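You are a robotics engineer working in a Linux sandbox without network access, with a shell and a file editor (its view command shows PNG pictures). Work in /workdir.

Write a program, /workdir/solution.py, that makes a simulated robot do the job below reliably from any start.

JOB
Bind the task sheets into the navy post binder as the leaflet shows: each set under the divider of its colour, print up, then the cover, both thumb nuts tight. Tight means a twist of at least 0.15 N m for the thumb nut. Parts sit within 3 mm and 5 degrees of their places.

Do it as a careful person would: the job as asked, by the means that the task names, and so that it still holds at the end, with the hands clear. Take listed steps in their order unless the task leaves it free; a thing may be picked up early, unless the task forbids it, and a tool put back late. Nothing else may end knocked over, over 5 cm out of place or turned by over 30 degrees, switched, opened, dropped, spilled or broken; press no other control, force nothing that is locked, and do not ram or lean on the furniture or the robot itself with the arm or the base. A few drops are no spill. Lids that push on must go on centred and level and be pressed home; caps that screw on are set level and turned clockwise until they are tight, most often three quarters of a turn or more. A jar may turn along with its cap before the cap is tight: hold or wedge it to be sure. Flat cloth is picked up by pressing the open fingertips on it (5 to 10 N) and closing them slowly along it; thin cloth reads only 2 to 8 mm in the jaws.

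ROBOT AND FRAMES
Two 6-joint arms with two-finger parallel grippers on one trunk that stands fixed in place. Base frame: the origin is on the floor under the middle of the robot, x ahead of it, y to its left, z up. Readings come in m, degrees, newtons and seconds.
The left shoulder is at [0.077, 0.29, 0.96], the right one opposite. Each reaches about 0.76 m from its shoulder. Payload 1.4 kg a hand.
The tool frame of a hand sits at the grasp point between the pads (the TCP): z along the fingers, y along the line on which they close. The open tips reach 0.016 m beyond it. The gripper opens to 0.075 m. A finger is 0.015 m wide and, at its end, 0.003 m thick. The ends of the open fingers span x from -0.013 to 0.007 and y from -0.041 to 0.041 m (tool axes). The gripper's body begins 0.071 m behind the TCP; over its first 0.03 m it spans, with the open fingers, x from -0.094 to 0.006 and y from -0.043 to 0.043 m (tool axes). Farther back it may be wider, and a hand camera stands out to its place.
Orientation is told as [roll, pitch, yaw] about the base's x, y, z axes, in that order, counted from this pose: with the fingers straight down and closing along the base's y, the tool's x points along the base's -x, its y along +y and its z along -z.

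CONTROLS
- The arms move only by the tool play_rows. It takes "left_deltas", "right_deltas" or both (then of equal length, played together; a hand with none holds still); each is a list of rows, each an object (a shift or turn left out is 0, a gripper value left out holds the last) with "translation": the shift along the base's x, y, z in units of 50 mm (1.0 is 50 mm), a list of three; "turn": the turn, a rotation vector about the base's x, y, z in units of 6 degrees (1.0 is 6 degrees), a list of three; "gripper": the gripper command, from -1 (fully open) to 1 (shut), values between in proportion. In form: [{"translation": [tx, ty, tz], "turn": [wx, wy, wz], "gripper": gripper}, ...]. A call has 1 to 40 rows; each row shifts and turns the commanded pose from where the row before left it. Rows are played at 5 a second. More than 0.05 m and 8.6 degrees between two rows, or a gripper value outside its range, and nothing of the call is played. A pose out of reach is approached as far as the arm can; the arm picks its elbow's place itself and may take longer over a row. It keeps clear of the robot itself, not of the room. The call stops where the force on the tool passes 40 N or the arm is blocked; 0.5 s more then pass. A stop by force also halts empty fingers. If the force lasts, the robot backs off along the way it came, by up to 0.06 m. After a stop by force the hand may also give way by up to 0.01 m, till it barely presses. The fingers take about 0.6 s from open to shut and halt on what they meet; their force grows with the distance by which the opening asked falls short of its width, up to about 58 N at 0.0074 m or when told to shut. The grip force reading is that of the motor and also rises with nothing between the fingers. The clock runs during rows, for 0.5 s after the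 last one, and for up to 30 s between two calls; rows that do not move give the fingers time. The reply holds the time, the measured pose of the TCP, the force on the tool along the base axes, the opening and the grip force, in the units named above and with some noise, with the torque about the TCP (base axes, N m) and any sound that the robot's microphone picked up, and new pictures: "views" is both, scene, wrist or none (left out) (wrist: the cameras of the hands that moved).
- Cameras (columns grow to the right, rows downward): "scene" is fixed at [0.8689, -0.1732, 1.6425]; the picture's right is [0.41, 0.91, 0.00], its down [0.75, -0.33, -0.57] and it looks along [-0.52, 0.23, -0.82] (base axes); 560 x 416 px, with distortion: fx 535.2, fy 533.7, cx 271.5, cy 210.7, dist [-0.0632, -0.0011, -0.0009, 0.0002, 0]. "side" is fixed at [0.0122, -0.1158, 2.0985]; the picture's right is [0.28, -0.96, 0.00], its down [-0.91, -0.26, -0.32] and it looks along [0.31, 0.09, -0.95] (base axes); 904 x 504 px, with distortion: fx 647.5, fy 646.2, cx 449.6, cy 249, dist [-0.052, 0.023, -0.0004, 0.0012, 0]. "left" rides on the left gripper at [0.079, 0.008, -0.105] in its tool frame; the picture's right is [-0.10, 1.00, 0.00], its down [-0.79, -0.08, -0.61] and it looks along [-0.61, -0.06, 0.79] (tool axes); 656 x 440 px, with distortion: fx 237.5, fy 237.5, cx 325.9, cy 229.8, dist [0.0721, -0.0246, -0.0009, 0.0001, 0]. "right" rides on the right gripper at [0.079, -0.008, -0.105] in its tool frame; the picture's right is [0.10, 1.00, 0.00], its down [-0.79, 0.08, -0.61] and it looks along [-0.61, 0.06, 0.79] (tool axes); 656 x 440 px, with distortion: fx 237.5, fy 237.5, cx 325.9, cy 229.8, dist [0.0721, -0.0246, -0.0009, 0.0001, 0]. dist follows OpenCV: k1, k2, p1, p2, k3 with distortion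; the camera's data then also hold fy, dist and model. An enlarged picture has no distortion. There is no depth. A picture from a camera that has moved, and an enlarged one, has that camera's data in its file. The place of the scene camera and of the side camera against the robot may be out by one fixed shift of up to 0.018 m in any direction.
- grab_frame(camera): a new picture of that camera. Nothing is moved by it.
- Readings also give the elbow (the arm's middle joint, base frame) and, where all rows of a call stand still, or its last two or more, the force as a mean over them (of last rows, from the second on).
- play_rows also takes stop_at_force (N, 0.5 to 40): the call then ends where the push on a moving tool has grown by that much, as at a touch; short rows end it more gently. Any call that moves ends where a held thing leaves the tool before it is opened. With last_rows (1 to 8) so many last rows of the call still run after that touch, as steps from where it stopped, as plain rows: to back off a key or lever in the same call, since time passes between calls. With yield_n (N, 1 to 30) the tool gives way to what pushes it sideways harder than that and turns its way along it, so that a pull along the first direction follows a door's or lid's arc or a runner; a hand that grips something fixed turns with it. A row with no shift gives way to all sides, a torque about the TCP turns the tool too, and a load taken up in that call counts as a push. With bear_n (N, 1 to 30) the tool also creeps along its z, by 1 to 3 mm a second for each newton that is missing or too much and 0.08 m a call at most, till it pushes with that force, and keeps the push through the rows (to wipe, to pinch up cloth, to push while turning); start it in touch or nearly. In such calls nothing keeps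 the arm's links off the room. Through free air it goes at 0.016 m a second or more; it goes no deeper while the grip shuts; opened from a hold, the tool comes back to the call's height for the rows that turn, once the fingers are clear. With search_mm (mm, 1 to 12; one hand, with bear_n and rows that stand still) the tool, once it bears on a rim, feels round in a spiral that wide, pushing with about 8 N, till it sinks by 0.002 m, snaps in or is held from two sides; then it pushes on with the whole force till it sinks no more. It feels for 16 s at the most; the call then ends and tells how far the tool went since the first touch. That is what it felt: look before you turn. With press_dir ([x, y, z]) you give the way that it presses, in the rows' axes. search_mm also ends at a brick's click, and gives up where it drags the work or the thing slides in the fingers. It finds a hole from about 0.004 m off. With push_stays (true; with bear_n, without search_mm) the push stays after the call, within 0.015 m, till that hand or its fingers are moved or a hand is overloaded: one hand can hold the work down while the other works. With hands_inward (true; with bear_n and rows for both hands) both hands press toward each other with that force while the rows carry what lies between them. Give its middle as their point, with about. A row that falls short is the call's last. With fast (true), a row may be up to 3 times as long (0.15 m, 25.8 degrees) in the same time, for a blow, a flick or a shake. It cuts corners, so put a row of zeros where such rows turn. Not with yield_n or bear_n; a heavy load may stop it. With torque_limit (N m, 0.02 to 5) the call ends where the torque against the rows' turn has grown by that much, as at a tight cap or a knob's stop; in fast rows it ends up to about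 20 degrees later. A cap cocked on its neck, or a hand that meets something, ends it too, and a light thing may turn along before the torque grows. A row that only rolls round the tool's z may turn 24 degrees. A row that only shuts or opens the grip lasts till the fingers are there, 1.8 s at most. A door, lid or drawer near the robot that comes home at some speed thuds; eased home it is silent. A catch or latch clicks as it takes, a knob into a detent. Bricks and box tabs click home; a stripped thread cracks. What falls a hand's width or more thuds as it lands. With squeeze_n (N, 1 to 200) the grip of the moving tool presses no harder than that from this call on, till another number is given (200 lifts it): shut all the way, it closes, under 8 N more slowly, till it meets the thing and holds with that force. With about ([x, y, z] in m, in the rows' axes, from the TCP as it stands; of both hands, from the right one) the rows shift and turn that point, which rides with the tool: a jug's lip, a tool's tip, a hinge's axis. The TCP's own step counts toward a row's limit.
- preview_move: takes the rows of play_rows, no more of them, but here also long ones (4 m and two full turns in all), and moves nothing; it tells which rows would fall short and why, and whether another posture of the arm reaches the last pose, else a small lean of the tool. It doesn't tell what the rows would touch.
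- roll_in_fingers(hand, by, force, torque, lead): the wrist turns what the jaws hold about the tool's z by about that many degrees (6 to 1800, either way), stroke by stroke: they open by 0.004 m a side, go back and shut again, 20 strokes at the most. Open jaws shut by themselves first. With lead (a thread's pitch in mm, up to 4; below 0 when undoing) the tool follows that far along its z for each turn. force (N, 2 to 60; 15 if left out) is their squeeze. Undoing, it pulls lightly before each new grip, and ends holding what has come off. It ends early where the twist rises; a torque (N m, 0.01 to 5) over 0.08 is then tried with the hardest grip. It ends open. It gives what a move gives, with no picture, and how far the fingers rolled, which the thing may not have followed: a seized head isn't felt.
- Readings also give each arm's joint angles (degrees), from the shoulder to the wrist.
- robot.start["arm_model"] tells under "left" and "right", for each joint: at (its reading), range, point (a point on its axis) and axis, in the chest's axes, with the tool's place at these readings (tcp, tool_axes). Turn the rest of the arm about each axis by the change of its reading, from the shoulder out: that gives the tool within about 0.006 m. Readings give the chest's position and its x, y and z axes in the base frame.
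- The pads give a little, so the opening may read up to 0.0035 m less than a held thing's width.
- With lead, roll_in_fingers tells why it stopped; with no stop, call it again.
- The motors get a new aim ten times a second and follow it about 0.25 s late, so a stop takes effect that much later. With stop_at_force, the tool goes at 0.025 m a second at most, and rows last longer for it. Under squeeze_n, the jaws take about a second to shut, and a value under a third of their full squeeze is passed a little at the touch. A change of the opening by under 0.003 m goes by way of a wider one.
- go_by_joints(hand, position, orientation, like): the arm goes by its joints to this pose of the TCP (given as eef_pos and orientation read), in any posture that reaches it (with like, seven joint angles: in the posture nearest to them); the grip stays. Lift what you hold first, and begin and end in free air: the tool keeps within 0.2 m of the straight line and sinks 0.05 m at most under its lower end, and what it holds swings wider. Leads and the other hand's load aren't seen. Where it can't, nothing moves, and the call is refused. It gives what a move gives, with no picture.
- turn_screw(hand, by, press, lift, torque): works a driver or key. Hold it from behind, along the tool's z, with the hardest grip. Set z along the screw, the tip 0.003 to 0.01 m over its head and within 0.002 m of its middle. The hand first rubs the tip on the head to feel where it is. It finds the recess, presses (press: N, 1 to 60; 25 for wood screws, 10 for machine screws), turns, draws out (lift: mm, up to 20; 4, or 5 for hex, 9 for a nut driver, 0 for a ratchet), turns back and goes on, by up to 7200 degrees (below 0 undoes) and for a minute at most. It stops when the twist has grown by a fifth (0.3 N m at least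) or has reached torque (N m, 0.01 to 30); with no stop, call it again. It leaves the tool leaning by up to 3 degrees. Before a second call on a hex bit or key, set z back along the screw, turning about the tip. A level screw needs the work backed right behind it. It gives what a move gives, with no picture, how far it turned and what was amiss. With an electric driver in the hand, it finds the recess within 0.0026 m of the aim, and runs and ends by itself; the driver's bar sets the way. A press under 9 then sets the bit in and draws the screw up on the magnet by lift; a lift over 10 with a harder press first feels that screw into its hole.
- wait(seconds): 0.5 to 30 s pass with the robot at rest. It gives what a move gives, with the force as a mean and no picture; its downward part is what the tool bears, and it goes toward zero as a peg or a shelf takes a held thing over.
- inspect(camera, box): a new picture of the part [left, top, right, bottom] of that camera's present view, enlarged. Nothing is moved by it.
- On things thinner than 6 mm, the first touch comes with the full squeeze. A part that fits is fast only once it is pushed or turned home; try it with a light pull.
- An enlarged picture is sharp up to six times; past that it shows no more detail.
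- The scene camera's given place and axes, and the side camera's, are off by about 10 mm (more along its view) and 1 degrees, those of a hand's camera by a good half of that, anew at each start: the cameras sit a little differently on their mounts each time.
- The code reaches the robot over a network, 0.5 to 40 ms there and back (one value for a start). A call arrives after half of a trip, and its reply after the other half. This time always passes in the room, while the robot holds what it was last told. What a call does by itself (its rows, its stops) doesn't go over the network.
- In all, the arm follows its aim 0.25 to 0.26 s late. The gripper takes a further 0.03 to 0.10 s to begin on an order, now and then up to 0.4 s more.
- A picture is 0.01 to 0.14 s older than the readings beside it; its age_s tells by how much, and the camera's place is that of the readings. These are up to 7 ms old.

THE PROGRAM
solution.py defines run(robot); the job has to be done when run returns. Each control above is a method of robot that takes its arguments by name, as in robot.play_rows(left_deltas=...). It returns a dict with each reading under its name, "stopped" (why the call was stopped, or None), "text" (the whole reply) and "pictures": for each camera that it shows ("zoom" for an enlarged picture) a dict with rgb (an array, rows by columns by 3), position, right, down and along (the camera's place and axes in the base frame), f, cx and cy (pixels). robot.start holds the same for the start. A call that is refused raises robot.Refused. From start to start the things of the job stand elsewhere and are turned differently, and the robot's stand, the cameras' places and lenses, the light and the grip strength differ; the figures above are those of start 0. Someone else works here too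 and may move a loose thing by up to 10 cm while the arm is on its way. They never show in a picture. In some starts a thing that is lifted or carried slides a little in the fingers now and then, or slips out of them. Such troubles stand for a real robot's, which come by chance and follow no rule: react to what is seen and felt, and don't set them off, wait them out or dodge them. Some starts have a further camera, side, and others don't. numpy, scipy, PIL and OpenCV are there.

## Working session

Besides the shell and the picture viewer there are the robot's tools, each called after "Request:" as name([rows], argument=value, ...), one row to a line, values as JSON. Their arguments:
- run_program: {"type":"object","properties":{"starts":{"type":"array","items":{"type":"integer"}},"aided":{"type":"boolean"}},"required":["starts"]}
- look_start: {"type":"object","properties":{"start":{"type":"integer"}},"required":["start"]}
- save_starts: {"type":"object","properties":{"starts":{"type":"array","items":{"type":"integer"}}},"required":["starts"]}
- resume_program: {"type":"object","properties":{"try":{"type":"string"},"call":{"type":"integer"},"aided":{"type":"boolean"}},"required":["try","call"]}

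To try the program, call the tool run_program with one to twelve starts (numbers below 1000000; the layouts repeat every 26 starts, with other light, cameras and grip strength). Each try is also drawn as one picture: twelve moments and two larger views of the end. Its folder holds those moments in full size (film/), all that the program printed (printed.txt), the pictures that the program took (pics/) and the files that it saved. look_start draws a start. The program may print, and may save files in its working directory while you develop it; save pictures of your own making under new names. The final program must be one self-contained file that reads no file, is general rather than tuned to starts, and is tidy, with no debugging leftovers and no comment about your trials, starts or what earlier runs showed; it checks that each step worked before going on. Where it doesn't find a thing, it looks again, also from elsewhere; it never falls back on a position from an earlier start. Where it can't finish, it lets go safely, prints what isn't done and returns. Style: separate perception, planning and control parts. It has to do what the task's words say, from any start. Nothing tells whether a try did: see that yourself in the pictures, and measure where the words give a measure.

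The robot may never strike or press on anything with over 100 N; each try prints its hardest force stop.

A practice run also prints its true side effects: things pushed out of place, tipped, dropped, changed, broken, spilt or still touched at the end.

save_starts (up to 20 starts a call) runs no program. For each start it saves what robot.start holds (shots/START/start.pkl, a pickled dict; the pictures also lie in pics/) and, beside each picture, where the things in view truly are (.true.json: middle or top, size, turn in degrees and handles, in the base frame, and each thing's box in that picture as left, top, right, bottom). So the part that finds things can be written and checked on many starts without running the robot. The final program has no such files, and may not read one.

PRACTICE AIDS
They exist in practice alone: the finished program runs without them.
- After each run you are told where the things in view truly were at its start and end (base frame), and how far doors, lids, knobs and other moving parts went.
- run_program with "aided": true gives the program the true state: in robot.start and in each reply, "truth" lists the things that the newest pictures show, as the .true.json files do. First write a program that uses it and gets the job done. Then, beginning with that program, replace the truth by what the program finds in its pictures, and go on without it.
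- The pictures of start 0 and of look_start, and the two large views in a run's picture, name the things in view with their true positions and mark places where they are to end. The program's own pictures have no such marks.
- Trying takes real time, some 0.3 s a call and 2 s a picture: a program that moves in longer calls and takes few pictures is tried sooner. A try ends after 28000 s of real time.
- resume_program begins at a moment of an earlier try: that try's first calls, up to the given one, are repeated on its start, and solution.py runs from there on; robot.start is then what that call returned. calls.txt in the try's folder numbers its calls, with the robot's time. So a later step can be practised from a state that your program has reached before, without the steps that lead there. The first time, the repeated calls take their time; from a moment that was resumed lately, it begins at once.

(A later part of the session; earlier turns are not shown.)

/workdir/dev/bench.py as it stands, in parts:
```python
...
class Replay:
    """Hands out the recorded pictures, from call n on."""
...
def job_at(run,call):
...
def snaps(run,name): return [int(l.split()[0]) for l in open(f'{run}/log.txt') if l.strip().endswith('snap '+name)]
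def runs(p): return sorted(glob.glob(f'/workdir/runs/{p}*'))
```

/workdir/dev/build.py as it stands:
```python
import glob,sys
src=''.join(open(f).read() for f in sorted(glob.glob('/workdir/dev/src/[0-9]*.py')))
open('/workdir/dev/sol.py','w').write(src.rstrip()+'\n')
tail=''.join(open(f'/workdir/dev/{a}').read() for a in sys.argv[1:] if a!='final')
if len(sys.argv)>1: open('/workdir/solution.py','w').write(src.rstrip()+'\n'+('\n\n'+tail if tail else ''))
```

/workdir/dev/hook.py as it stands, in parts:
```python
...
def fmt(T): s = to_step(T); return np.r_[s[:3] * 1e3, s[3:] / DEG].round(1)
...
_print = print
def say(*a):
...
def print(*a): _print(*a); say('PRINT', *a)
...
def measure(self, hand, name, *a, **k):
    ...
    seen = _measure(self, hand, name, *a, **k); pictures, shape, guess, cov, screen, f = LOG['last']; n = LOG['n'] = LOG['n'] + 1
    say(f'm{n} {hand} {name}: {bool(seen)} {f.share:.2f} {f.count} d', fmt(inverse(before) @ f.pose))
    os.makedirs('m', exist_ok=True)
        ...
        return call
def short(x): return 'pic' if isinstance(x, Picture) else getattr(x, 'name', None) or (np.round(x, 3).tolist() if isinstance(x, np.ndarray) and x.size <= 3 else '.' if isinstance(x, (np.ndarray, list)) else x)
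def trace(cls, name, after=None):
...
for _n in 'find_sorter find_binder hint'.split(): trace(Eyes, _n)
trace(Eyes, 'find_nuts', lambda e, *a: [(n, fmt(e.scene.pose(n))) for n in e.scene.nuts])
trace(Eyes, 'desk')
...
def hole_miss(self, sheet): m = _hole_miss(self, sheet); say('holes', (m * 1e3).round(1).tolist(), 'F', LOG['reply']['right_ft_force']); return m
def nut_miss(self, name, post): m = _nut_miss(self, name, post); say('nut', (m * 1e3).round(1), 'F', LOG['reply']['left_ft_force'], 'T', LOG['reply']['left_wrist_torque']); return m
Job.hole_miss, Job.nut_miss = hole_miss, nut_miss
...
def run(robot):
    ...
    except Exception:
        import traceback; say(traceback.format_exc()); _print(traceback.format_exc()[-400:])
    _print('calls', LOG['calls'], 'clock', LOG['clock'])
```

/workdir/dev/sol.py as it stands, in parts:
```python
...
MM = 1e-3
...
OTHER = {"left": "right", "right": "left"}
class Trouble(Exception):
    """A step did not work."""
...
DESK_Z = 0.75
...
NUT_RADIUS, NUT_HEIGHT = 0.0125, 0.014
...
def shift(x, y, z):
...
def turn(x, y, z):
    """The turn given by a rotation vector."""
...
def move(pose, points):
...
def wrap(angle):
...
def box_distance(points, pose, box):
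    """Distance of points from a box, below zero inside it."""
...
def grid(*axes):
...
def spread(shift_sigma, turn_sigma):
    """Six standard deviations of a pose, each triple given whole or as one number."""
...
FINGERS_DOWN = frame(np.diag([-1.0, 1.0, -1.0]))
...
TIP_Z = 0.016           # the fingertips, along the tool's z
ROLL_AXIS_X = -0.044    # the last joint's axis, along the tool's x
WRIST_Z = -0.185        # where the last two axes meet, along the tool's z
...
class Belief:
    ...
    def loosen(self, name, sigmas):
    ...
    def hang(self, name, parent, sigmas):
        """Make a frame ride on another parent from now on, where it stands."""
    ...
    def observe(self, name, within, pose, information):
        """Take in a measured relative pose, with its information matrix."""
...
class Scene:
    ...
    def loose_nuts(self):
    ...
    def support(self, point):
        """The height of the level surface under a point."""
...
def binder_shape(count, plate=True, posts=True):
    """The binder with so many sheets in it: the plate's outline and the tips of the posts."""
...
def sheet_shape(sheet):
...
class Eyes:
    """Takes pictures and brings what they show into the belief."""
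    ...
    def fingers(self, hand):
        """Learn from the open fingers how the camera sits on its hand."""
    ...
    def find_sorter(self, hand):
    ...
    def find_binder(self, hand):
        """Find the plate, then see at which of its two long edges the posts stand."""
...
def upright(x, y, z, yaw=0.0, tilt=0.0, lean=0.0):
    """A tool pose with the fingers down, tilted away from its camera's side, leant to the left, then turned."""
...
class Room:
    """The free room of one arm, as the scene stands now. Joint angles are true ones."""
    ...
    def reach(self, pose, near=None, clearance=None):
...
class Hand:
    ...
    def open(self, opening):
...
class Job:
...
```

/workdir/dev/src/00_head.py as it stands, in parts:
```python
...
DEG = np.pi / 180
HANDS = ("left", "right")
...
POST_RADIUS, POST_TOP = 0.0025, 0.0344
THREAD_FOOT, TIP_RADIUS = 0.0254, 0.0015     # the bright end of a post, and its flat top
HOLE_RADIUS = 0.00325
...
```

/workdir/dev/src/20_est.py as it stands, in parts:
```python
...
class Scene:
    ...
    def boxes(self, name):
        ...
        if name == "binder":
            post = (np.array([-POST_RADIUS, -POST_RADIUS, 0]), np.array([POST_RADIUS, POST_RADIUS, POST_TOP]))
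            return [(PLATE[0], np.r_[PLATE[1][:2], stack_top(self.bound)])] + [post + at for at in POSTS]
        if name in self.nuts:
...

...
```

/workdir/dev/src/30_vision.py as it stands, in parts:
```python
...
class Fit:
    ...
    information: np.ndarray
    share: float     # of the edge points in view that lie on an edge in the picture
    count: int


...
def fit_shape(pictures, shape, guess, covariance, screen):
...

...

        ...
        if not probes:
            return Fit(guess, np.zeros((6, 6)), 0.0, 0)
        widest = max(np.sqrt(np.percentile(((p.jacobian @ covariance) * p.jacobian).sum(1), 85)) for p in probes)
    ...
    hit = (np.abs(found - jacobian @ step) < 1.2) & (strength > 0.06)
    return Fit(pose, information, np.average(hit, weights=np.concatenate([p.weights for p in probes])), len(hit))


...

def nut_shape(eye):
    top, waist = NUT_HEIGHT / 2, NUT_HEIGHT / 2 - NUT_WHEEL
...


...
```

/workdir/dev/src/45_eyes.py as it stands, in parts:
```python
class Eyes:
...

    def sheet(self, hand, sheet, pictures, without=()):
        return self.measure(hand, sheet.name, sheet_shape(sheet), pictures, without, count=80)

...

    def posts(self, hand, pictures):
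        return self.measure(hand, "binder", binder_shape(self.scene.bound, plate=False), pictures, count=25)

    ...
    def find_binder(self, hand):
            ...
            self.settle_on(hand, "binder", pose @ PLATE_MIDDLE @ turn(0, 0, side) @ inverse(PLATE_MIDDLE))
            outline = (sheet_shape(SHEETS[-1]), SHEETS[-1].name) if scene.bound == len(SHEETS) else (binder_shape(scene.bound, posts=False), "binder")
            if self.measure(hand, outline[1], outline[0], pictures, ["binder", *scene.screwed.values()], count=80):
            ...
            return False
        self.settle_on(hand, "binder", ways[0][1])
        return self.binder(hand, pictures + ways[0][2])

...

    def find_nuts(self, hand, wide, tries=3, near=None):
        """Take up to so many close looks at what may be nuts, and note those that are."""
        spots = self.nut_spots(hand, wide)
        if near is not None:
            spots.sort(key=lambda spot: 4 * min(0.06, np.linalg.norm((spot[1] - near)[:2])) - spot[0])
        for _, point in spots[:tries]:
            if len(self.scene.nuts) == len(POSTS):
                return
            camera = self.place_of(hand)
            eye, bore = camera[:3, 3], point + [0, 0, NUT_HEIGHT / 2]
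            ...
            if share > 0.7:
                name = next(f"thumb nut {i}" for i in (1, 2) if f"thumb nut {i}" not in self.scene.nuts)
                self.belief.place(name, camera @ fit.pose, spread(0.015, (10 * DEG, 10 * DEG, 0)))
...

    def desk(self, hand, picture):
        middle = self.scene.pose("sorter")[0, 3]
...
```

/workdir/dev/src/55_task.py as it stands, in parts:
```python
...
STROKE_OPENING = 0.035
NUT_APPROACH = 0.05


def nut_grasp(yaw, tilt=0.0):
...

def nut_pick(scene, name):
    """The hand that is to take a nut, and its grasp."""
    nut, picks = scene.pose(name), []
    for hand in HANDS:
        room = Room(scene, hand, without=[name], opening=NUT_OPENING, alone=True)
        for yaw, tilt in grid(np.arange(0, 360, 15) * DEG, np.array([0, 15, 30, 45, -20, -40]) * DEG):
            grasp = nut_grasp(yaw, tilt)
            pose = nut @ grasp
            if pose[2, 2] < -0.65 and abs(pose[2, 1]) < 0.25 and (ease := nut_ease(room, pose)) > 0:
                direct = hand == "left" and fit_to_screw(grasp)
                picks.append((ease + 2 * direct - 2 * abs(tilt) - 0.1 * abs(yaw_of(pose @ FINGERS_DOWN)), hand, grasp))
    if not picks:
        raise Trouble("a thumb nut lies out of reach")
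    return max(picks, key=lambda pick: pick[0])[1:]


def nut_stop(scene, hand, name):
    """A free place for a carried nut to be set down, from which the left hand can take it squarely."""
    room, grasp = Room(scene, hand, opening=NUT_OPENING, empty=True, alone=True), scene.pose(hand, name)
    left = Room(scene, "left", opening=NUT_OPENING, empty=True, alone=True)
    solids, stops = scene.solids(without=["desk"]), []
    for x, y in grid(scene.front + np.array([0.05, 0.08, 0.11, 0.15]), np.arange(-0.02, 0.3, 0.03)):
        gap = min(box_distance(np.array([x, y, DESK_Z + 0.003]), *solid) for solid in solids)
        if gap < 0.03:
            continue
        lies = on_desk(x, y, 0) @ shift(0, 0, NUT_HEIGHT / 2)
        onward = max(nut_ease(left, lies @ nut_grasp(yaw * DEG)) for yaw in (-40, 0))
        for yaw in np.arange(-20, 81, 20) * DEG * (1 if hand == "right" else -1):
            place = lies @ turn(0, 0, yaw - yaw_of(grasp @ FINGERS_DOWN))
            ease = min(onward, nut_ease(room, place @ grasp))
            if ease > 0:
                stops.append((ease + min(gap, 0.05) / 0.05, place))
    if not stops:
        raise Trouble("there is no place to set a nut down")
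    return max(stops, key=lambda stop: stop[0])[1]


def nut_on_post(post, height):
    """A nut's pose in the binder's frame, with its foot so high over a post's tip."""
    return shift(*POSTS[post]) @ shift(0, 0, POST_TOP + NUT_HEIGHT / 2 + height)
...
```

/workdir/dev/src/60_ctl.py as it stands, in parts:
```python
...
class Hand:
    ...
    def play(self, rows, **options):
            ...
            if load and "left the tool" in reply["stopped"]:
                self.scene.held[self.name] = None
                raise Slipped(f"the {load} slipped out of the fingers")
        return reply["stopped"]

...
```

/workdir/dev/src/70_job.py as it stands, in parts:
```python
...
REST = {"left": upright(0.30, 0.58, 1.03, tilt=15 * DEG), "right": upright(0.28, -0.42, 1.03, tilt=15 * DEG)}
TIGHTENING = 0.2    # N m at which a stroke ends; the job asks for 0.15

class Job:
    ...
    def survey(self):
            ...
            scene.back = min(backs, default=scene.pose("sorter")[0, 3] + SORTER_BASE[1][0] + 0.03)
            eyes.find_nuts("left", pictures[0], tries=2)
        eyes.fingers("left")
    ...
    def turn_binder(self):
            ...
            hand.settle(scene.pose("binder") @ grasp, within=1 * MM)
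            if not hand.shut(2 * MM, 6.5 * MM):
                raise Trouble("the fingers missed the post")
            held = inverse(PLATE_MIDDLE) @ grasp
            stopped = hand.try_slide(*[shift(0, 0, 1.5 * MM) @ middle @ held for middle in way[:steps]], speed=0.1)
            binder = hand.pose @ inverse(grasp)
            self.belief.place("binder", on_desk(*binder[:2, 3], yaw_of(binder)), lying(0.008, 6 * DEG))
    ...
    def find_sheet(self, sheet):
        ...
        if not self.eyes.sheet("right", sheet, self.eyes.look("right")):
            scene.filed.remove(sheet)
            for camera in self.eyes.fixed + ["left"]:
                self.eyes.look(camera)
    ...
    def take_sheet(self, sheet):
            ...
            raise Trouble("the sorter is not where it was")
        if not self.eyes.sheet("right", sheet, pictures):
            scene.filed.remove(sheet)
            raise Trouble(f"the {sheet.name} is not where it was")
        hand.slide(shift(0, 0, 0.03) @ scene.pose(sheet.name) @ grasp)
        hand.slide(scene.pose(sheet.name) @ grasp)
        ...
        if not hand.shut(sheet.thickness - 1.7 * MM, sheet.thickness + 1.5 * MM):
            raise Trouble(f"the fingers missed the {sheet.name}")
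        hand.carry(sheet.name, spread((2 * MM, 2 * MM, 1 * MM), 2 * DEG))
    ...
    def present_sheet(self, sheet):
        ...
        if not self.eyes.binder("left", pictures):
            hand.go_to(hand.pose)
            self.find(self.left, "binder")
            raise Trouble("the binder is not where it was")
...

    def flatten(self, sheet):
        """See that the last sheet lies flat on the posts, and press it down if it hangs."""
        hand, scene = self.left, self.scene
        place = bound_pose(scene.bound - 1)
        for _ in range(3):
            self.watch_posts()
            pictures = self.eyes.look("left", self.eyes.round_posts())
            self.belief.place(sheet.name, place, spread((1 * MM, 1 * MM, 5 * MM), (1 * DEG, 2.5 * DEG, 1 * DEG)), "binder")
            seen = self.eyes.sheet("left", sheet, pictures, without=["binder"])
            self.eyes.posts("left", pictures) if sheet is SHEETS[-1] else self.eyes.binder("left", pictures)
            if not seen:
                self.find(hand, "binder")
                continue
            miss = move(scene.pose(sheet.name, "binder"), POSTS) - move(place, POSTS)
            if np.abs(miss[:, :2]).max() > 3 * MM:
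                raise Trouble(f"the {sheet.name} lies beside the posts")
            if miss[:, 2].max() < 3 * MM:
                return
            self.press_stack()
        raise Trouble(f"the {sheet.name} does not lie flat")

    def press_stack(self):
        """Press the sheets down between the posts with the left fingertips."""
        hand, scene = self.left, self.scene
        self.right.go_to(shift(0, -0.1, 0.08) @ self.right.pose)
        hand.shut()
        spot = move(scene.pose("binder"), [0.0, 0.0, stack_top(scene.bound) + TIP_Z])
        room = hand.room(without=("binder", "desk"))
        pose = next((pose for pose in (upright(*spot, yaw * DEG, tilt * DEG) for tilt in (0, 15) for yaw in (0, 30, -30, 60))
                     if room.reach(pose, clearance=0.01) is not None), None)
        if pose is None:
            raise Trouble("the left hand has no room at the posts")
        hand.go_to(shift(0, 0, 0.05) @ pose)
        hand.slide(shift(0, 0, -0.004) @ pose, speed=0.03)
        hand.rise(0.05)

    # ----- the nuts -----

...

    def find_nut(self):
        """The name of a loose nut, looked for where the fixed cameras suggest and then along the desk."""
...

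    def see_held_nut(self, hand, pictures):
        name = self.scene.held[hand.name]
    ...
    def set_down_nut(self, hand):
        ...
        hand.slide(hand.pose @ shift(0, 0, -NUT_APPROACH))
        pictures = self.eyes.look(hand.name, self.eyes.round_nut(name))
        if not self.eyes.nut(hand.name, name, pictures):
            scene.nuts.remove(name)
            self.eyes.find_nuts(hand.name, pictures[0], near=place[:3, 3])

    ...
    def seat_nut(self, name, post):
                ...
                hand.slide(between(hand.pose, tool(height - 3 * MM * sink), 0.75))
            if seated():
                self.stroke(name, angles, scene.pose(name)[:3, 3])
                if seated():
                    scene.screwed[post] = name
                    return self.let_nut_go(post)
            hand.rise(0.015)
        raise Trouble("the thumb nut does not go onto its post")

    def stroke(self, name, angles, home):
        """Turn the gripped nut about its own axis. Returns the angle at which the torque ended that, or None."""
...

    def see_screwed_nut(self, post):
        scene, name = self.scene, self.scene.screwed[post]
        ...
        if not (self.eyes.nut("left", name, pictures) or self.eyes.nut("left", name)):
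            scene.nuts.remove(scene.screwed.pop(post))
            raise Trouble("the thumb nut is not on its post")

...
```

```bash
cd /workdir/dev; cat > ed.py <<'EOF'
def sub(f,a,b):
    f='/workdir/dev/src/'+f; s=open(f).read(); assert s.count(a)==1,(f,a,s.count(a)); open(f,'w').write(s.replace(a,b))
def cut(f,a,b,new):
    """replace from the start of a up to (not including) b"""
    f='/workdir/dev/src/'+f; s=open(f).read(); assert s.count(a)==1,(f,a,s.count(a)); i=s.index(a); j=s.index(b,i+len(a)) if b else len(s); open(f,'w').write(s[:i]+new+s[j:])
EOF
python3 - <<'EOF'
from ed import *
sub('30_vision.py','''    share: float     # of the edge points in view that lie on an edge in the picture
    count: int
''','''    share: float = 0.0      # of the edge points in view that lie on an edge in the picture
    count: int = 0
    strength: float = 0.0   # the same share, with faint edges counting less
''')
s=open('src/30_vision.py').read().replace('return Fit(guess, np.zeros((6, 6)), 0.0, 0)','return Fit(guess, np.zeros((6, 6)))'); open('src/30_vision.py','w').write(s)
sub('30_vision.py','''    return Fit(pose, information, np.average(hit, weights=np.concatenate([p.weights for p in probes])), len(hit))
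''','''    weights = np.concatenate([p.weights for p in probes])
    return Fit(pose, information, np.average(hit, weights=weights), len(hit),
               np.average(hit * np.minimum(1, strength / 0.35), weights=weights))
''')
sub('30_vision.py','''def nut_shape(eye):''','''def bound_shape(index):
    """The top sheet in the binder. Its near edges are left out, as they merge with those of the sheets below."""
    sheet, binder = SHEETS[index], inverse(bound_pose(index))
    top = sheet.thickness / 2

    def shape(eye):
        edges = Edges()
        for box in sheet.boxes:
            rim = corners(box)[[1, 5, 7, 3]]
            for start, end in zip(rim, np.roll(rim, -1, 0)):
                outward = np.cross(unit(end - start), [0, 0, 1])
                if (eye - start) @ outward < 0:
                    edges.add_line(start, end, outward + [0, 0, 1], sheet.colour)
        for post in POSTS:
            edges.add_circle(post + [0, 0, top], HOLE_RADIUS, sheet.colour, hole=True, weight=2)
        if sheet is SHEETS[-1]:
            edges.add_box(PLATE, eye, "navy", binder, creases=0)
        return edges, [(np.eye(4), box) for box in sheet.boxes] + [(binder, POST_BOX + post) for post in POSTS]
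    return shape


def nut_shape(eye):''')
sub('00_head.py','''THREAD_FOOT, TIP''','''POST_BOX = np.array([[-POST_RADIUS, -POST_RADIUS, 0], [POST_RADIUS, POST_RADIUS, POST_TOP]])
THREAD_FOOT, TIP''')
sub('20_est.py','''            post = (np.array([-POST_RADIUS, -POST_RADIUS, 0]), np.array([POST_RADIUS, POST_RADIUS, POST_TOP]))
            return [(PLATE[0], np.r_[PLATE[1][:2], stack_top(self.bound)])] + [post + at for at in POSTS]''','''            return [(PLATE[0], np.r_[PLATE[1][:2], stack_top(self.bound)])] + [POST_BOX + post for post in POSTS]''')
EOF
python3 build.py; cat > b2.py <<'EOF'
from bench import *
_fit=Eyes.fit
def fit(self,c,name,shape,*a,**k):
    f=_fit(self,c,name,shape,*a,**k)
    if name=='binder' and f.count<130: print(f'  [{f.share:.2f} {f.strength:.2f} {f.count}]',end='')
    return f
Eyes.fit=fit
for run in runs('018')+runs('019'):
    job=Job(Replay(run)); print(run[-3:],end='')
    for h in HANDS: job.eyes.fingers(h)
    job.eyes.find_sorter('left'); print(job.eyes.find_binder('left'), job.scene.knows('binder') and round(yaw_of(job.scene.pose('binder'))/DEG))
EOF
python3 b2.py
```

```text
t27  [0.00 0.00 39]  [0.98 0.97 77]True -19
t30  [0.83 0.82 77]  [0.00 0.00 0]True 102
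100  [0.72 0.67 77]  [0.18 0.05 76]True -95
101  [0.96 0.96 77]  [0.12 0.03 76]True -60
102  [0.09 0.03 77]  [0.78 0.70 52]True -124
103  [0.99 0.97 76]  [0.09 0.02 76]True -94
104  [0.45 0.17 38]  [1.00 1.00 77]True 80
105  [0.99 0.98 76]  [0.28 0.17 38]True -19
106  [0.44 0.14 76]  [0.95 0.93 76]True 159
107  [1.00 1.00 76]  [0.27 0.14 50]True 59
108  [0.89 0.89 76]  [0.22 0.05 38]True 102
109  [0.55 0.22 77]  [0.00 0.00 0]True 68
110  [0.05 0.01 76]  [0.95 0.95 38]True 169
111  [0.05 0.03 76]  [0.94 0.94 76]True 68
```

```bash
cd /workdir/dev; python3 - <<'EOF'
from ed import *
# ---- eyes
cut('45_eyes.py','    def sheet(self, hand','    def posts(self','''    def sheet(self, hand, sheet, pictures):
        return self.measure(hand, sheet.name, sheet_shape(sheet), pictures, count=80)

    def top_sheet(self, hand, pictures):
        index = self.scene.bound - 1
        return self.measure(hand, SHEETS[index].name, bound_shape(index), pictures, ["binder"], count=70)

    def binder(self, hand, pictures, posts=True):
        """Measure the binder; once the cover hides its plate, by way of the cover."""
        count = self.scene.bound
        if count < len(SHEETS):
            return self.measure(hand, "binder", binder_shape(count, posts=posts), pictures, count=80)
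        self.belief.loosen(SHEETS[-1].name, spread((0.2 * MM, 0.2 * MM, 0), (0, 0, 0.1 * DEG)))
        return self.top_sheet(hand, pictures)

''')
cut('45_eyes.py','            outline = (sheet_shape','        self.settle_on(hand, "binder", ways','''            if self.binder(hand, pictures, posts=False):
                zooms = self.enlarge(hand, pictures[0], self.round_posts())
                fits = [self.fit(hand, "binder", binder_shape(scene.bound, plate=False), zooms or pictures)]
                fits += [self.fit(hand, name, nut_shape, zooms or pictures) for name in scene.screwed.values()]
                ways.append((max(fit.strength * (fit.count > 20) for fit in fits), scene.pose("binder"), zooms))
        ways.sort(key=lambda way: -way[0])
        if not ways or ways[0][0] < max([0.5] + [way[0] + 0.2 for way in ways[1:]]):
            return False
''')
cut('45_eyes.py','    def find_nuts(','            camera = self.place_of(hand)','''    def find_nuts(self, hand, wide, tries=3, near=None):
        """Take up to so many close looks at what may be nuts. Notes those that are, and yields their names."""
        spots = self.nut_spots(hand, wide)
        if near is not None:
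            spots.sort(key=lambda spot: 4 * min(0.06, np.linalg.norm((spot[1] - near)[:2])) - spot[0])
        for _, point in spots[:tries]:
''')
cut('45_eyes.py','                name = next(f"thumb nut','    def desk(','''                names = (f"thumb nut {i}" for i in itertools.count(1))
                name = next(name for name in names if name not in self.scene.nuts)
                self.belief.place(name, camera @ fit.pose, spread(0.015, (10 * DEG, 10 * DEG, 0)))
                self.belief.observe(name, f"{hand} camera", fit.pose, fit.information)
                self.scene.nuts.append(name)
                yield name

''')
# ---- plan
sub('55_task.py','''NUT_APPROACH = 0.05
''','''NUT_APPROACH = 0.05
STROKE_TILT = np.arctan(ROLL_AXIS_X / WRIST_Z)     # the wrist stands still over the nut while the hand turns
''')
cut('55_task.py','def nut_pick(','def nut_on_post','''def nut_pick(scene, name):
    """The hand that is to take a nut and its grasp, or None."""
    nut, picks = scene.pose(name), []
    for hand in HANDS:
        room = Room(scene, hand, without=[name], opening=NUT_OPENING, alone=True)
        for yaw, tilt in grid(np.arange(0, 360, 15) * DEG, np.array([0, 15, 30, 45, -20, -40]) * DEG):
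            grasp = nut_grasp(yaw, tilt)
            pose = nut @ grasp
            if pose[2, 2] < -0.65 and abs(pose[2, 1]) < 0.25 and (ease := nut_ease(room, pose)) > -0.6:
                direct = hand == "left" and fit_to_screw(grasp) and ease > 0
                awkward = 2 * abs(tilt - STROKE_TILT) + 0.1 * abs(yaw_of(pose @ FINGERS_DOWN))
                picks.append((ease + 4 * min(ease, 0) + 2 * direct - awkward, hand, grasp))
    return max(picks, key=lambda pick: pick[0])[1:] if picks else None


def nut_stop(scene, hand, name):
    """A level, free place for a carried nut to be set down, from which the left hand can take it squarely."""
    room, grasp = Room(scene, hand, opening=NUT_OPENING, empty=True, alone=True), scene.pose(hand, name)
    left = Room(scene, "left", opening=NUT_OPENING, empty=True, alone=True)
    around = grid([-0.02, 0, 0.02], [-0.02, 0, 0.02], [0.004])
    solids, stops = scene.solids(without=["desk"]), []
    for x, y in grid(scene.front + np.arange(0.035, 0.16, 0.015), np.arange(-0.12, 0.3, 0.03)):
        foot = np.array([x, y, scene.support([x, y, 0])])
        if (foot[2] > DESK_Z + 0.01 or any(scene.support(foot + offset) != foot[2] for offset in around)
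                or min(box_distance(foot + around, *solid).min() for solid in solids) < 0.002):
            continue
        lies = shift(*foot) @ shift(0, 0, NUT_HEIGHT / 2)
        onward = max(nut_ease(left, lies @ nut_grasp(yaw * DEG, STROKE_TILT)) for yaw in (-60, -20, 20))
        for yaw in np.arange(-20, 101, 30) * DEG * (1 if hand == "right" else -1) if onward > 0 else ():
            place = lies @ turn(0, 0, yaw - yaw_of(grasp @ FINGERS_DOWN))
            ease = min(onward, nut_ease(room, place @ grasp))
            if ease > 0:
                stops.append((ease + min(x - scene.front, 0.07) / 0.1 - 30 * (foot[2] - DESK_Z), place))
    if not stops:
        raise Trouble("there is no place to set a nut down")
    return max(stops, key=lambda stop: stop[0])[1]


''')
# ---- job
sub('70_job.py','TIGHTENING = 0.2    #','TIGHTENING = 0.23   #')
sub('70_job.py','''            eyes.find_nuts("left", pictures[0], tries=2)''','''            list(eyes.find_nuts("left", pictures[0], tries=2))''')
sub('70_job.py','''            if not hand.shut(2 * MM, 6.5 * MM):
                raise Trouble("the fingers missed the post")''','''            if not hand.shut(2 * MM, 6.5 * MM):
                hand.open(POST_OPENING)
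                hand.rise(0.07)
                self.find(hand, "binder")
                raise Trouble("the fingers missed the post")''')
sub('70_job.py','''        if not self.eyes.sheet("right", sheet, pictures):
            scene.filed.remove(sheet)
            raise Trouble(f"the {sheet.name} is not where it was")
''','''        self.eyes.sheet("right", sheet, pictures)
''')
sub('70_job.py','''            raise Trouble(f"the fingers missed the {sheet.name}")''','''            scene.filed.remove(sheet)
            raise Trouble(f"the fingers missed the {sheet.name}")''')
sub('70_job.py','''            hand.go_to(hand.pose)
''','')
cut('70_job.py','    def flatten(','    # ----- the nuts','''    def flatten(self, sheet):
        """See that the last sheet lies flat on the posts, and press it down if it hangs."""
        scene, place = self.scene, bound_pose(self.scene.bound - 1)
        for attempt in range(4):
            self.watch_posts()
            pictures = self.eyes.look("left", self.eyes.round_posts())
            self.belief.place(sheet.name, place, spread((1 * MM, 1 * MM, 6 * MM), (1 * DEG, 3 * DEG, 1 * DEG)), "binder")
            seen = self.eyes.top_sheet("left", pictures)
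            self.eyes.posts("left", pictures) if sheet is SHEETS[-1] else self.eyes.binder("left", pictures)
            miss = move(scene.pose(sheet.name, "binder"), POSTS) - move(place, POSTS)
            if not seen:
                self.find(self.left, "binder")
            elif np.abs(miss[:, :2]).max() < 3 * MM and miss[:, 2].mean() < (3.2 + attempt) * MM:
                return self.belief.place(sheet.name, place, spread((0.5 * MM, 0.5 * MM, 0.3 * MM), 0.2 * DEG), "binder")
            else:
                self.press_stack()
        raise Trouble(f"the {sheet.name} does not lie flat on the posts")

    def press_stack(self):
        """Press the sheets down between the posts with the left fingertips, and rub them off any ledge."""
        hand, scene = self.left, self.scene
        self.rest(self.right)
        hand.shut()
        binder, room = scene.pose("binder"), hand.room(without=("binder", "desk"))
        spot = move(binder, [0.003, 0.0, stack_top(scene.bound) - 0.003])
        poses = (upright(*spot, yaw * DEG, tilt * DEG) @ shift(0, 0, -TIP_Z) for tilt in (0, 15) for yaw in (0, 30, -30))
        pose = next((pose for pose in poses if room.reach(pose, clearance=0.01) is not None), None)
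        if pose is None:
            raise Trouble("the left hand has no room at the posts")
        hand.go_to(shift(0, 0, 0.05) @ pose)
        rub = [shift(*binder[:3, :3] @ [x, y, 0] * 0.007) @ pose for x, y in ((0, 0), (-1, 0), (0, 1), (0, -1), (1, 0))]
        hand.slide(*rub, pose, speed=0.03)
        hand.rise(0.05)
        hand.open(NUT_OPENING)
        self.belief.loosen("binder", spread((4 * MM, 4 * MM, 0), (0, 0, 3 * DEG)))

''')
cut('70_job.py','    def find_nut(','    def see_held_nut','''    def nut_places(self):
        """Where to look for a nut: where one was seen, where the fixed cameras suggest, then along the desk."""
        scene, eyes = self.scene, self.eyes
        yield from sorted((scene.pose(name)[:3, 3] for name in scene.loose_nuts()), key=lambda point: point[0] - point[1])
        for hand in self.hands.values():
            self.rest(hand)
        spots = [spot for camera in eyes.fixed for spot in eyes.nut_spots(camera, eyes.look(camera)[0])]
        yield from (point for score, point in sorted(spots, key=lambda spot: -spot[0])[:3] if score > 0.7)
        for y in scene.pose("sorter")[1, 3] + np.array([0.17, -0.2, 0.35, 0.0, 0.6]):
            yield np.array([(scene.front + scene.back) / 2, y, DESK_Z])

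    def find_nut(self):
        """A loose nut that has just been seen, the hand that is to take it, and its grasp."""
        scene, eyes = self.scene, self.eyes
        for point in self.nut_places():
            for hand in (self.left, self.right)[::1 if point[1] > -0.1 else -1]:
                self.rest(self.hands[OTHER[hand.name]])
                if self.look_at(hand, point, distance=0.25):
                    break
            for name in scene.loose_nuts():
                if np.linalg.norm((scene.pose(name)[:3, 3] - point)[:2]) < 0.03:
                    scene.nuts.remove(name)
            pictures = eyes.look(hand.name)
            eyes.sorter(hand.name, pictures)
            for name in eyes.find_nuts(hand.name, pictures[0], near=point):
                if pick := nut_pick(scene, name):
                    return name, self.hands[pick[0]], pick[1]
        raise Trouble("no loose thumb nut is to be found within reach")

    def fetch_nut(self):
        """Get a nut into the left hand, if need be by way of a place where that hand can take it squarely."""
        scene = self.scene
        for _ in range(6):
            if scene.held["right"]:
                self.set_down_nut(self.right)
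            name, hand, grasp = self.find_nut()
            self.rest(self.hands[OTHER[hand.name]])
            if not self.pick_nut(hand, name, grasp):
                continue
            if hand is self.left and fit_to_screw(scene.pose("left", name)):
                return name
            self.set_down_nut(hand)
        raise Trouble("a thumb nut cannot be picked up")

    def pick_nut(self, hand, name, grasp):
        """Returns False if the nut does not lie as was thought."""
        scene, eyes = self.scene, self.eyes
        hand.open(NUT_OPENING)
        hand.go_to(scene.pose(name) @ grasp @ shift(0, 0, -NUT_APPROACH))
        for back in (0.018, 0.0):
            if not eyes.nut(hand.name, name):
                hand.rise(0.03)
                return False
            hand.slide(scene.pose(name) @ grasp @ shift(0, 0, -back))
        hand.settle(scene.pose(name) @ grasp, within=1 * MM)
        if not hand.shut(0.019, 0.026):
            raise Trouble("the fingers missed the thumb nut")
        self.belief.place(name, inverse(grasp), spread(2 * MM, (4 * DEG, 4 * DEG, 0)), hand.name)
        scene.held[hand.name] = name
        hand.rise(0.04)
        self.see_held_nut(hand, eyes.look(hand.name, eyes.round_nut(name)))
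        return True

''')
cut('70_job.py','''        pictures = self.eyes.look(hand.name, self.eyes.round_nut(name))
        if not self.eyes.nut(hand.name, name, pictures):
            scene.nuts.remove(name)
            self.eyes.find_nuts''','    def nut_miss','\n')
sub('70_job.py','''            if seated():
                self.stroke(name, angles, scene.pose(name)[:3, 3])
                if seated():
                    scene.screwed[post] = name
                    return self.let_nut_go(post)
''','''            if seated():
                scene.screwed[post] = name
                return self.stroke(post, angles, scene.pose(name)[:3, 3])
''')
cut('70_job.py','    def stroke(','    def see_screwed_nut','''    def stroke(self, post, angles, home):
        """Turn the gripped nut about its own axis and let it go. Returns the angle at which it got tight, or None."""
        hand, name = self.left, self.scene.screwed[post]
        axis, start = self.scene.pose(name)[:3, 3], hand.pose
        place = nut_on_post(post, self.nut_miss(name, post)[2])
        drift = np.clip(home - axis, -5 * MM, 5 * MM) * [1, 1, 0]
        poses = [shift(*axis + share * drift) @ turn(0, 0, angle - angles[0]) @ shift(*-axis) @ start
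                 for share, angle in zip(np.linspace(0, 1, len(angles)), angles)]
        try:
            stopped = hand.try_slide(*poses[1:], speed=0.3, torque_limit=TIGHTENING)
        finally:
            self.belief.place(name, place, spread((0.3 * MM, 0.3 * MM, 1 * MM), (1 * DEG, 1 * DEG, 0)), "binder")
            self.belief.loosen("binder", spread((3 * MM, 3 * MM, 0), (0, 0, 5 * DEG)))
            hand.open(STROKE_OPENING)
        if stopped and "torque" not in stopped:
            raise Trouble(f"the left hand was {stopped}")
        return (np.pi / 4 - yaw_of(hand.pose @ inverse(start))) % (2 * np.pi) - np.pi / 4 if stopped else None

    def tighten(self, post):
        """Turn a nut stroke by stroke until it is down on the cover and stops a fresh stroke at once."""
        hand, scene = self.left, self.scene
        name = scene.screwed[post]
        home = scene.pose(name)[:3, 3]
        hand.open(STROKE_OPENING)

        def tool(angle):
            return shift(*scene.pose(name)[:3, 3]) @ nut_grasp(angle, STROKE_TILT)

        for _ in range(24):
            angles = nut_stroke(scene, name, shift(*scene.pose(name)[:3, 3]), nut_grasp(0, STROKE_TILT), 200 * DEG)
            angle = angles[-1] + wrap(yaw_of(hand.pose @ FINGERS_DOWN) - angles[len(angles) // 2])
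            angle += angles[len(angles) // 2] - angles[-1]
            if np.linalg.norm((hand.pose - tool(angle))[:3, 3]) < 0.015:
                hand.slide(*map(tool, np.linspace(angle, angles[0], 12)[1:]), speed=0.3)
            else:
                hand.rise(0.03)
                hand.go_to(shift(0, 0, 0.035) @ tool(angles[0]))
                self.see_screwed_nut(post)
                hand.slide(tool(angles[0]))
            self.see_screwed_nut(post)
            hand.settle(tool(angles[0]), within=1.2 * MM)
            if not hand.shut(0.019, 0.026):
                raise Trouble("the fingers missed the thumb nut")
            turned = self.stroke(post, angles, home)
            if turned is not None and turned < 35 * DEG:
                self.see_screwed_nut(post)
                if self.nut_miss(name, post)[2] + POST_TOP - stack_top(scene.bound) > 2.5 * MM:
                    raise Trouble("the thumb nut sticks above the cover")
                return hand.rise(0.05)
        raise Trouble("the thumb nut does not get tight")

''')
sub('70_job.py','''            angle = angles[-1] + wrap(yaw_of(hand.pose @ FINGERS_DOWN) - angles[len(angles) // 2])
            angle += angles[len(angles) // 2] - angles[-1]
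''','''            angle = np.mean(angles) + wrap(yaw_of(hand.pose @ FINGERS_DOWN) - np.mean(angles))
''')
sub('70_job.py','''            scene.nuts.remove(scene.screwed.pop(post))
''','''            del scene.screwed[post]
            self.belief.hang(name, None, spread(0.01, 10 * DEG))
''')
sub('60_ctl.py','''                self.scene.held[self.name] = None
                raise Slipped''','''                self.scene.held[self.name] = None
                self.belief.hang(load, None, spread(0.05, 30 * DEG))
                raise Slipped''')
s=open('hook.py').read()
s=s.replace("{f.share:.2f} {f.count} d","{f.share:.2f} {f.strength:.2f} {f.count} d")
s=s.replace("trace(Eyes, 'find_nuts', lambda e, *a: [(n, fmt(e.scene.pose(n))) for n in e.scene.nuts])","""_find_nuts = Eyes.find_nuts
def find_nuts(self, *a, **k):
    for n in _find_nuts(self, *a, **k): say('found', n, fmt(self.scene.pose(n))[:3], 'tilt', round(np.arccos(self.scene.pose(n)[2, 2]) / DEG)); yield n
Eyes.find_nuts = find_nuts""")
s=s.replace("def short(x): return","def short(x): return tuple(map(short, x)) if isinstance(x, tuple) else round(float(x), 3) if isinstance(x, float) else")
s=s.replace("say(traceback.format_exc()); _print(traceback.format_exc()[-400:])","say(traceback.format_exc()); _print(traceback.format_exc().splitlines()[-1])")
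open('hook.py','w').write(s)
EOF
python3 build.py hook.py; cat > b3.py <<'EOF'
from bench import *
import time
for run in runs('019'):
    for call in snaps(run,'tighten')[:1]+snaps(run,'tighten')[-2:-1]:
        job=job_at(run,call); sc=job.scene
        for post,name in sc.screwed.items():
            a=nut_stroke(sc,name,shift(*sc.pose(name)[:3,3]),nut_grasp(0,STROKE_TILT),200*DEG); print(run[-3:],post,sc.pose(name)[:3,3].round(2),round(a[0]/DEG),round(a[-1]/DEG),end=' | ')
    print()
run=runs('019_start105')[0]; job=job_at(run,snaps(run,'fasten')[-1]); t=time.time(); print(job.scene.held, fmt(nut_stop(job.scene,'right',job.scene.held['right'])),time.time()-t, job.scene.front)
EOF
python3 b3.py | grep .
```

```text
105 1 [0.52 0.45 0.79] 120 -80 | 105 1 [0.52 0.45 0.79] 120 -80 | 
106 1 [0.48 0.43 0.79] 120 -80 | 106 1 [0.47 0.47 0.78] 120 -80 | 106 0 [0.39 0.48 0.79] 130 -70 | 
107 1 [0.49 0.44 0.79] 120 -80 | 107 1 [0.48 0.48 0.78] 120 -80 | 107 0 [0.4  0.49 0.79] 130 -70 | 
108 1 [0.53 0.44 0.79] 120 -80 | 108 1 [0.53 0.44 0.79] 120 -80 | 
110 1 [0.48 0.44 0.79] 120 -80 | 110 1 [0.48 0.44 0.79] 120 -80 | 
111 1 [0.43 0.5  0.79] 130 -70 | 111 1 [0.42 0.53 0.78] 130 -70 | 111 0 [0.34 0.53 0.79] 140 -60 | Traceback (most recent call last):
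  File "/workdir/dev/b3.py", line 9, in <module>
    run=runs('019_start105')[0]; job=job_at(run,snaps(run,'fasten')[-1]); t=time.time(); print(job.scene.held, fmt(nut_stop(job.scene,'right',job.scene.held['right'])),time.time()-t, job.scene.front)
                                                                                                                   ~~~~~~~~^^^^^^^^^^^^^^^^^^^^^^^^^^^^^^^^^^^^^^^^^^^
  File "/workdir/dev/sol.py", line 1515, in nut_stop
    raise Trouble("there is no place to set a nut down")
sol.Trouble: there is no place to set a nut down
```

```bash
cd /workdir/dev; cat > b3.py <<'EOF'
from bench import *
run=runs('019_start105')[0]; job=job_at(run,snaps(run,'fasten')[-1]); scene=job.scene; name=scene.held['right']; hand='right'
room, grasp = Room(scene, hand, opening=NUT_OPENING, empty=True, alone=True), scene.pose(hand, name)
print(scene.front,scene.back,fmt(scene.pose('sorter')),grasp.round(2), [(n,fmt(scene.pose(n))[:3]) for n in scene.nuts])
left = Room(scene, "left", opening=NUT_OPENING, empty=True, alone=True)
around = grid([-0.02, 0, 0.02], [-0.02, 0, 0.02], [0.004]); solids=scene.solids(without=["desk"])
for x in scene.front+np.arange(0.035,0.16,0.015):
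    row=''
    for y in np.arange(-0.12,0.3,0.03):
        foot = np.array([x, y, scene.support([x, y, 0])])
        if (foot[2] > DESK_Z + 0.01 or any(scene.support(foot + offset) != foot[2] for offset in around) or min(box_distance(foot + around, *solid).min() for solid in solids) < 0.002): row+='    x    '; continue
        lies = shift(*foot) @ shift(0, 0, NUT_HEIGHT / 2)
        onward = max(nut_ease(left, lies @ nut_grasp(yaw * DEG, STROKE_TILT)) for yaw in (-60, -20, 20))
        e=max(nut_ease(room, lies @ turn(0, 0, yaw - yaw_of(grasp @ FINGERS_DOWN)) @ grasp) for yaw in np.arange(-20,101,30)*DEG)
        row+=f'{onward:4.1f}/{e:4.1f}'
    print(round(x,3),row)
EOF
python3 b3.py
```

```text
0.3250000000000002 0.6350000000000005 [480.39 -46.37 749.83  -0.19   0.01   0.87] [[-0.    1.   -0.01 -0.  ]
 [ 1.   -0.   -0.   -0.  ]
 [-0.   -0.01 -1.    0.01]
 [ 0.    0.    0.    1.  ]] [('thumb nut 1', array([525.23, 486.74, 783.8 ])), ('thumb nut 2', array([ 523.95, -231.6 ,  869.04]))]
0.36     x        x        x        x        x        x        x        x     1.0/-1.0 1.0/-1.0 1.0/-1.0 1.0/-1.0 1.0/-1.0 1.0/-1.0
0.375     x        x        x        x        x        x        x        x     1.0/-1.0 1.0/-1.0 1.0/-1.0 1.0/-1.0 1.0/-1.0 1.0/-1.0
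0.39     x        x        x        x        x        x        x        x     1.0/-1.0 1.0/-1.0 1.0/-1.0 1.0/-1.0 1.0/-1.0 1.0/-1.0
0.405     x        x        x        x        x        x     1.0/-0.5    x     1.0/-1.0 1.0/-1.0 1.0/-1.0 1.0/-1.0 1.0/-1.0 1.0/-1.0
0.42     x        x        x        x        x        x     1.0/-1.0    x     1.0/-1.0 1.0/-1.0 1.0/-1.0 1.0/-1.0 1.0/-1.0 1.0/-1.0
0.435     x        x        x        x        x        x    -0.2/-1.0    x     1.0/-1.0 1.0/-1.0 1.0/-1.0 1.0/-1.0 1.0/-1.0 1.0/-1.0
0.45     x        x        x        x        x        x    -0.3/-1.0    x     1.0/-1.0 1.0/-1.0 1.0/-1.0 1.0/-1.0 1.0/-1.0 1.0/-1.0
0.465     x        x        x        x        x        x    -0.4/-1.0    x     1.0/-1.0 1.0/-1.0 1.0/-1.0 1.0/-1.0 1.0/-1.0 1.0/-1.0
0.48     x        x        x        x        x        x    -0.4/-1.0    x     1.0/-1.0 1.0/-1.0 1.0/-1.0 1.0/-1.0 1.0/-1.0 1.0/-1.0
```

```bash
cd /workdir/dev; python3 - <<'EOF'
from ed import *
sub('55_task.py','''                awkward = 2 * abs(tilt - STROKE_TILT) + 0.1 * abs(yaw_of(pose @ FINGERS_DOWN))''','''                handy = STROKE_TILT if hand == "left" else 30 * DEG
                awkward = 2 * abs(tilt - handy) + 0.1 * abs(yaw_of(pose @ FINGERS_DOWN))''')
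sub('55_task.py','''    around = grid([-0.02, 0, 0.02], [-0.02, 0, 0.02], [0.004])''','''    around = grid([-0.018, 0, 0.018], [-0.018, 0, 0.018], [0.004])''')
sub('55_task.py','''grid(scene.front + np.arange(0.035, 0.16, 0.015), np.arange(-0.12, 0.3, 0.03)):''','''grid(scene.front + np.geomspace(0.02, 0.15, 8), np.arange(-0.09, 0.25, 0.03)):''')
sub('55_task.py','''min(x - scene.front, 0.07) / 0.1 - 30''','''min(x - scene.front, 0.06) / 0.05 - 30''')
EOF
python3 build.py hook.py; cat > b3.py <<'EOF'
from bench import *
import time
run=runs('019_start105')[0]; job=job_at(run,snaps(run,'fasten')[-1]); t=time.time(); print(job.scene.held, fmt(nut_stop(job.scene,'right',job.scene.held['right'])),time.time()-t, job.scene.front)
EOF
python3 b3.py
```

```text
{'left': None, 'right': 'thumb nut 2'} [351.67 -90.   757.     0.     0.    70.  ] 1.3190882205963135 0.3250000000000002
```

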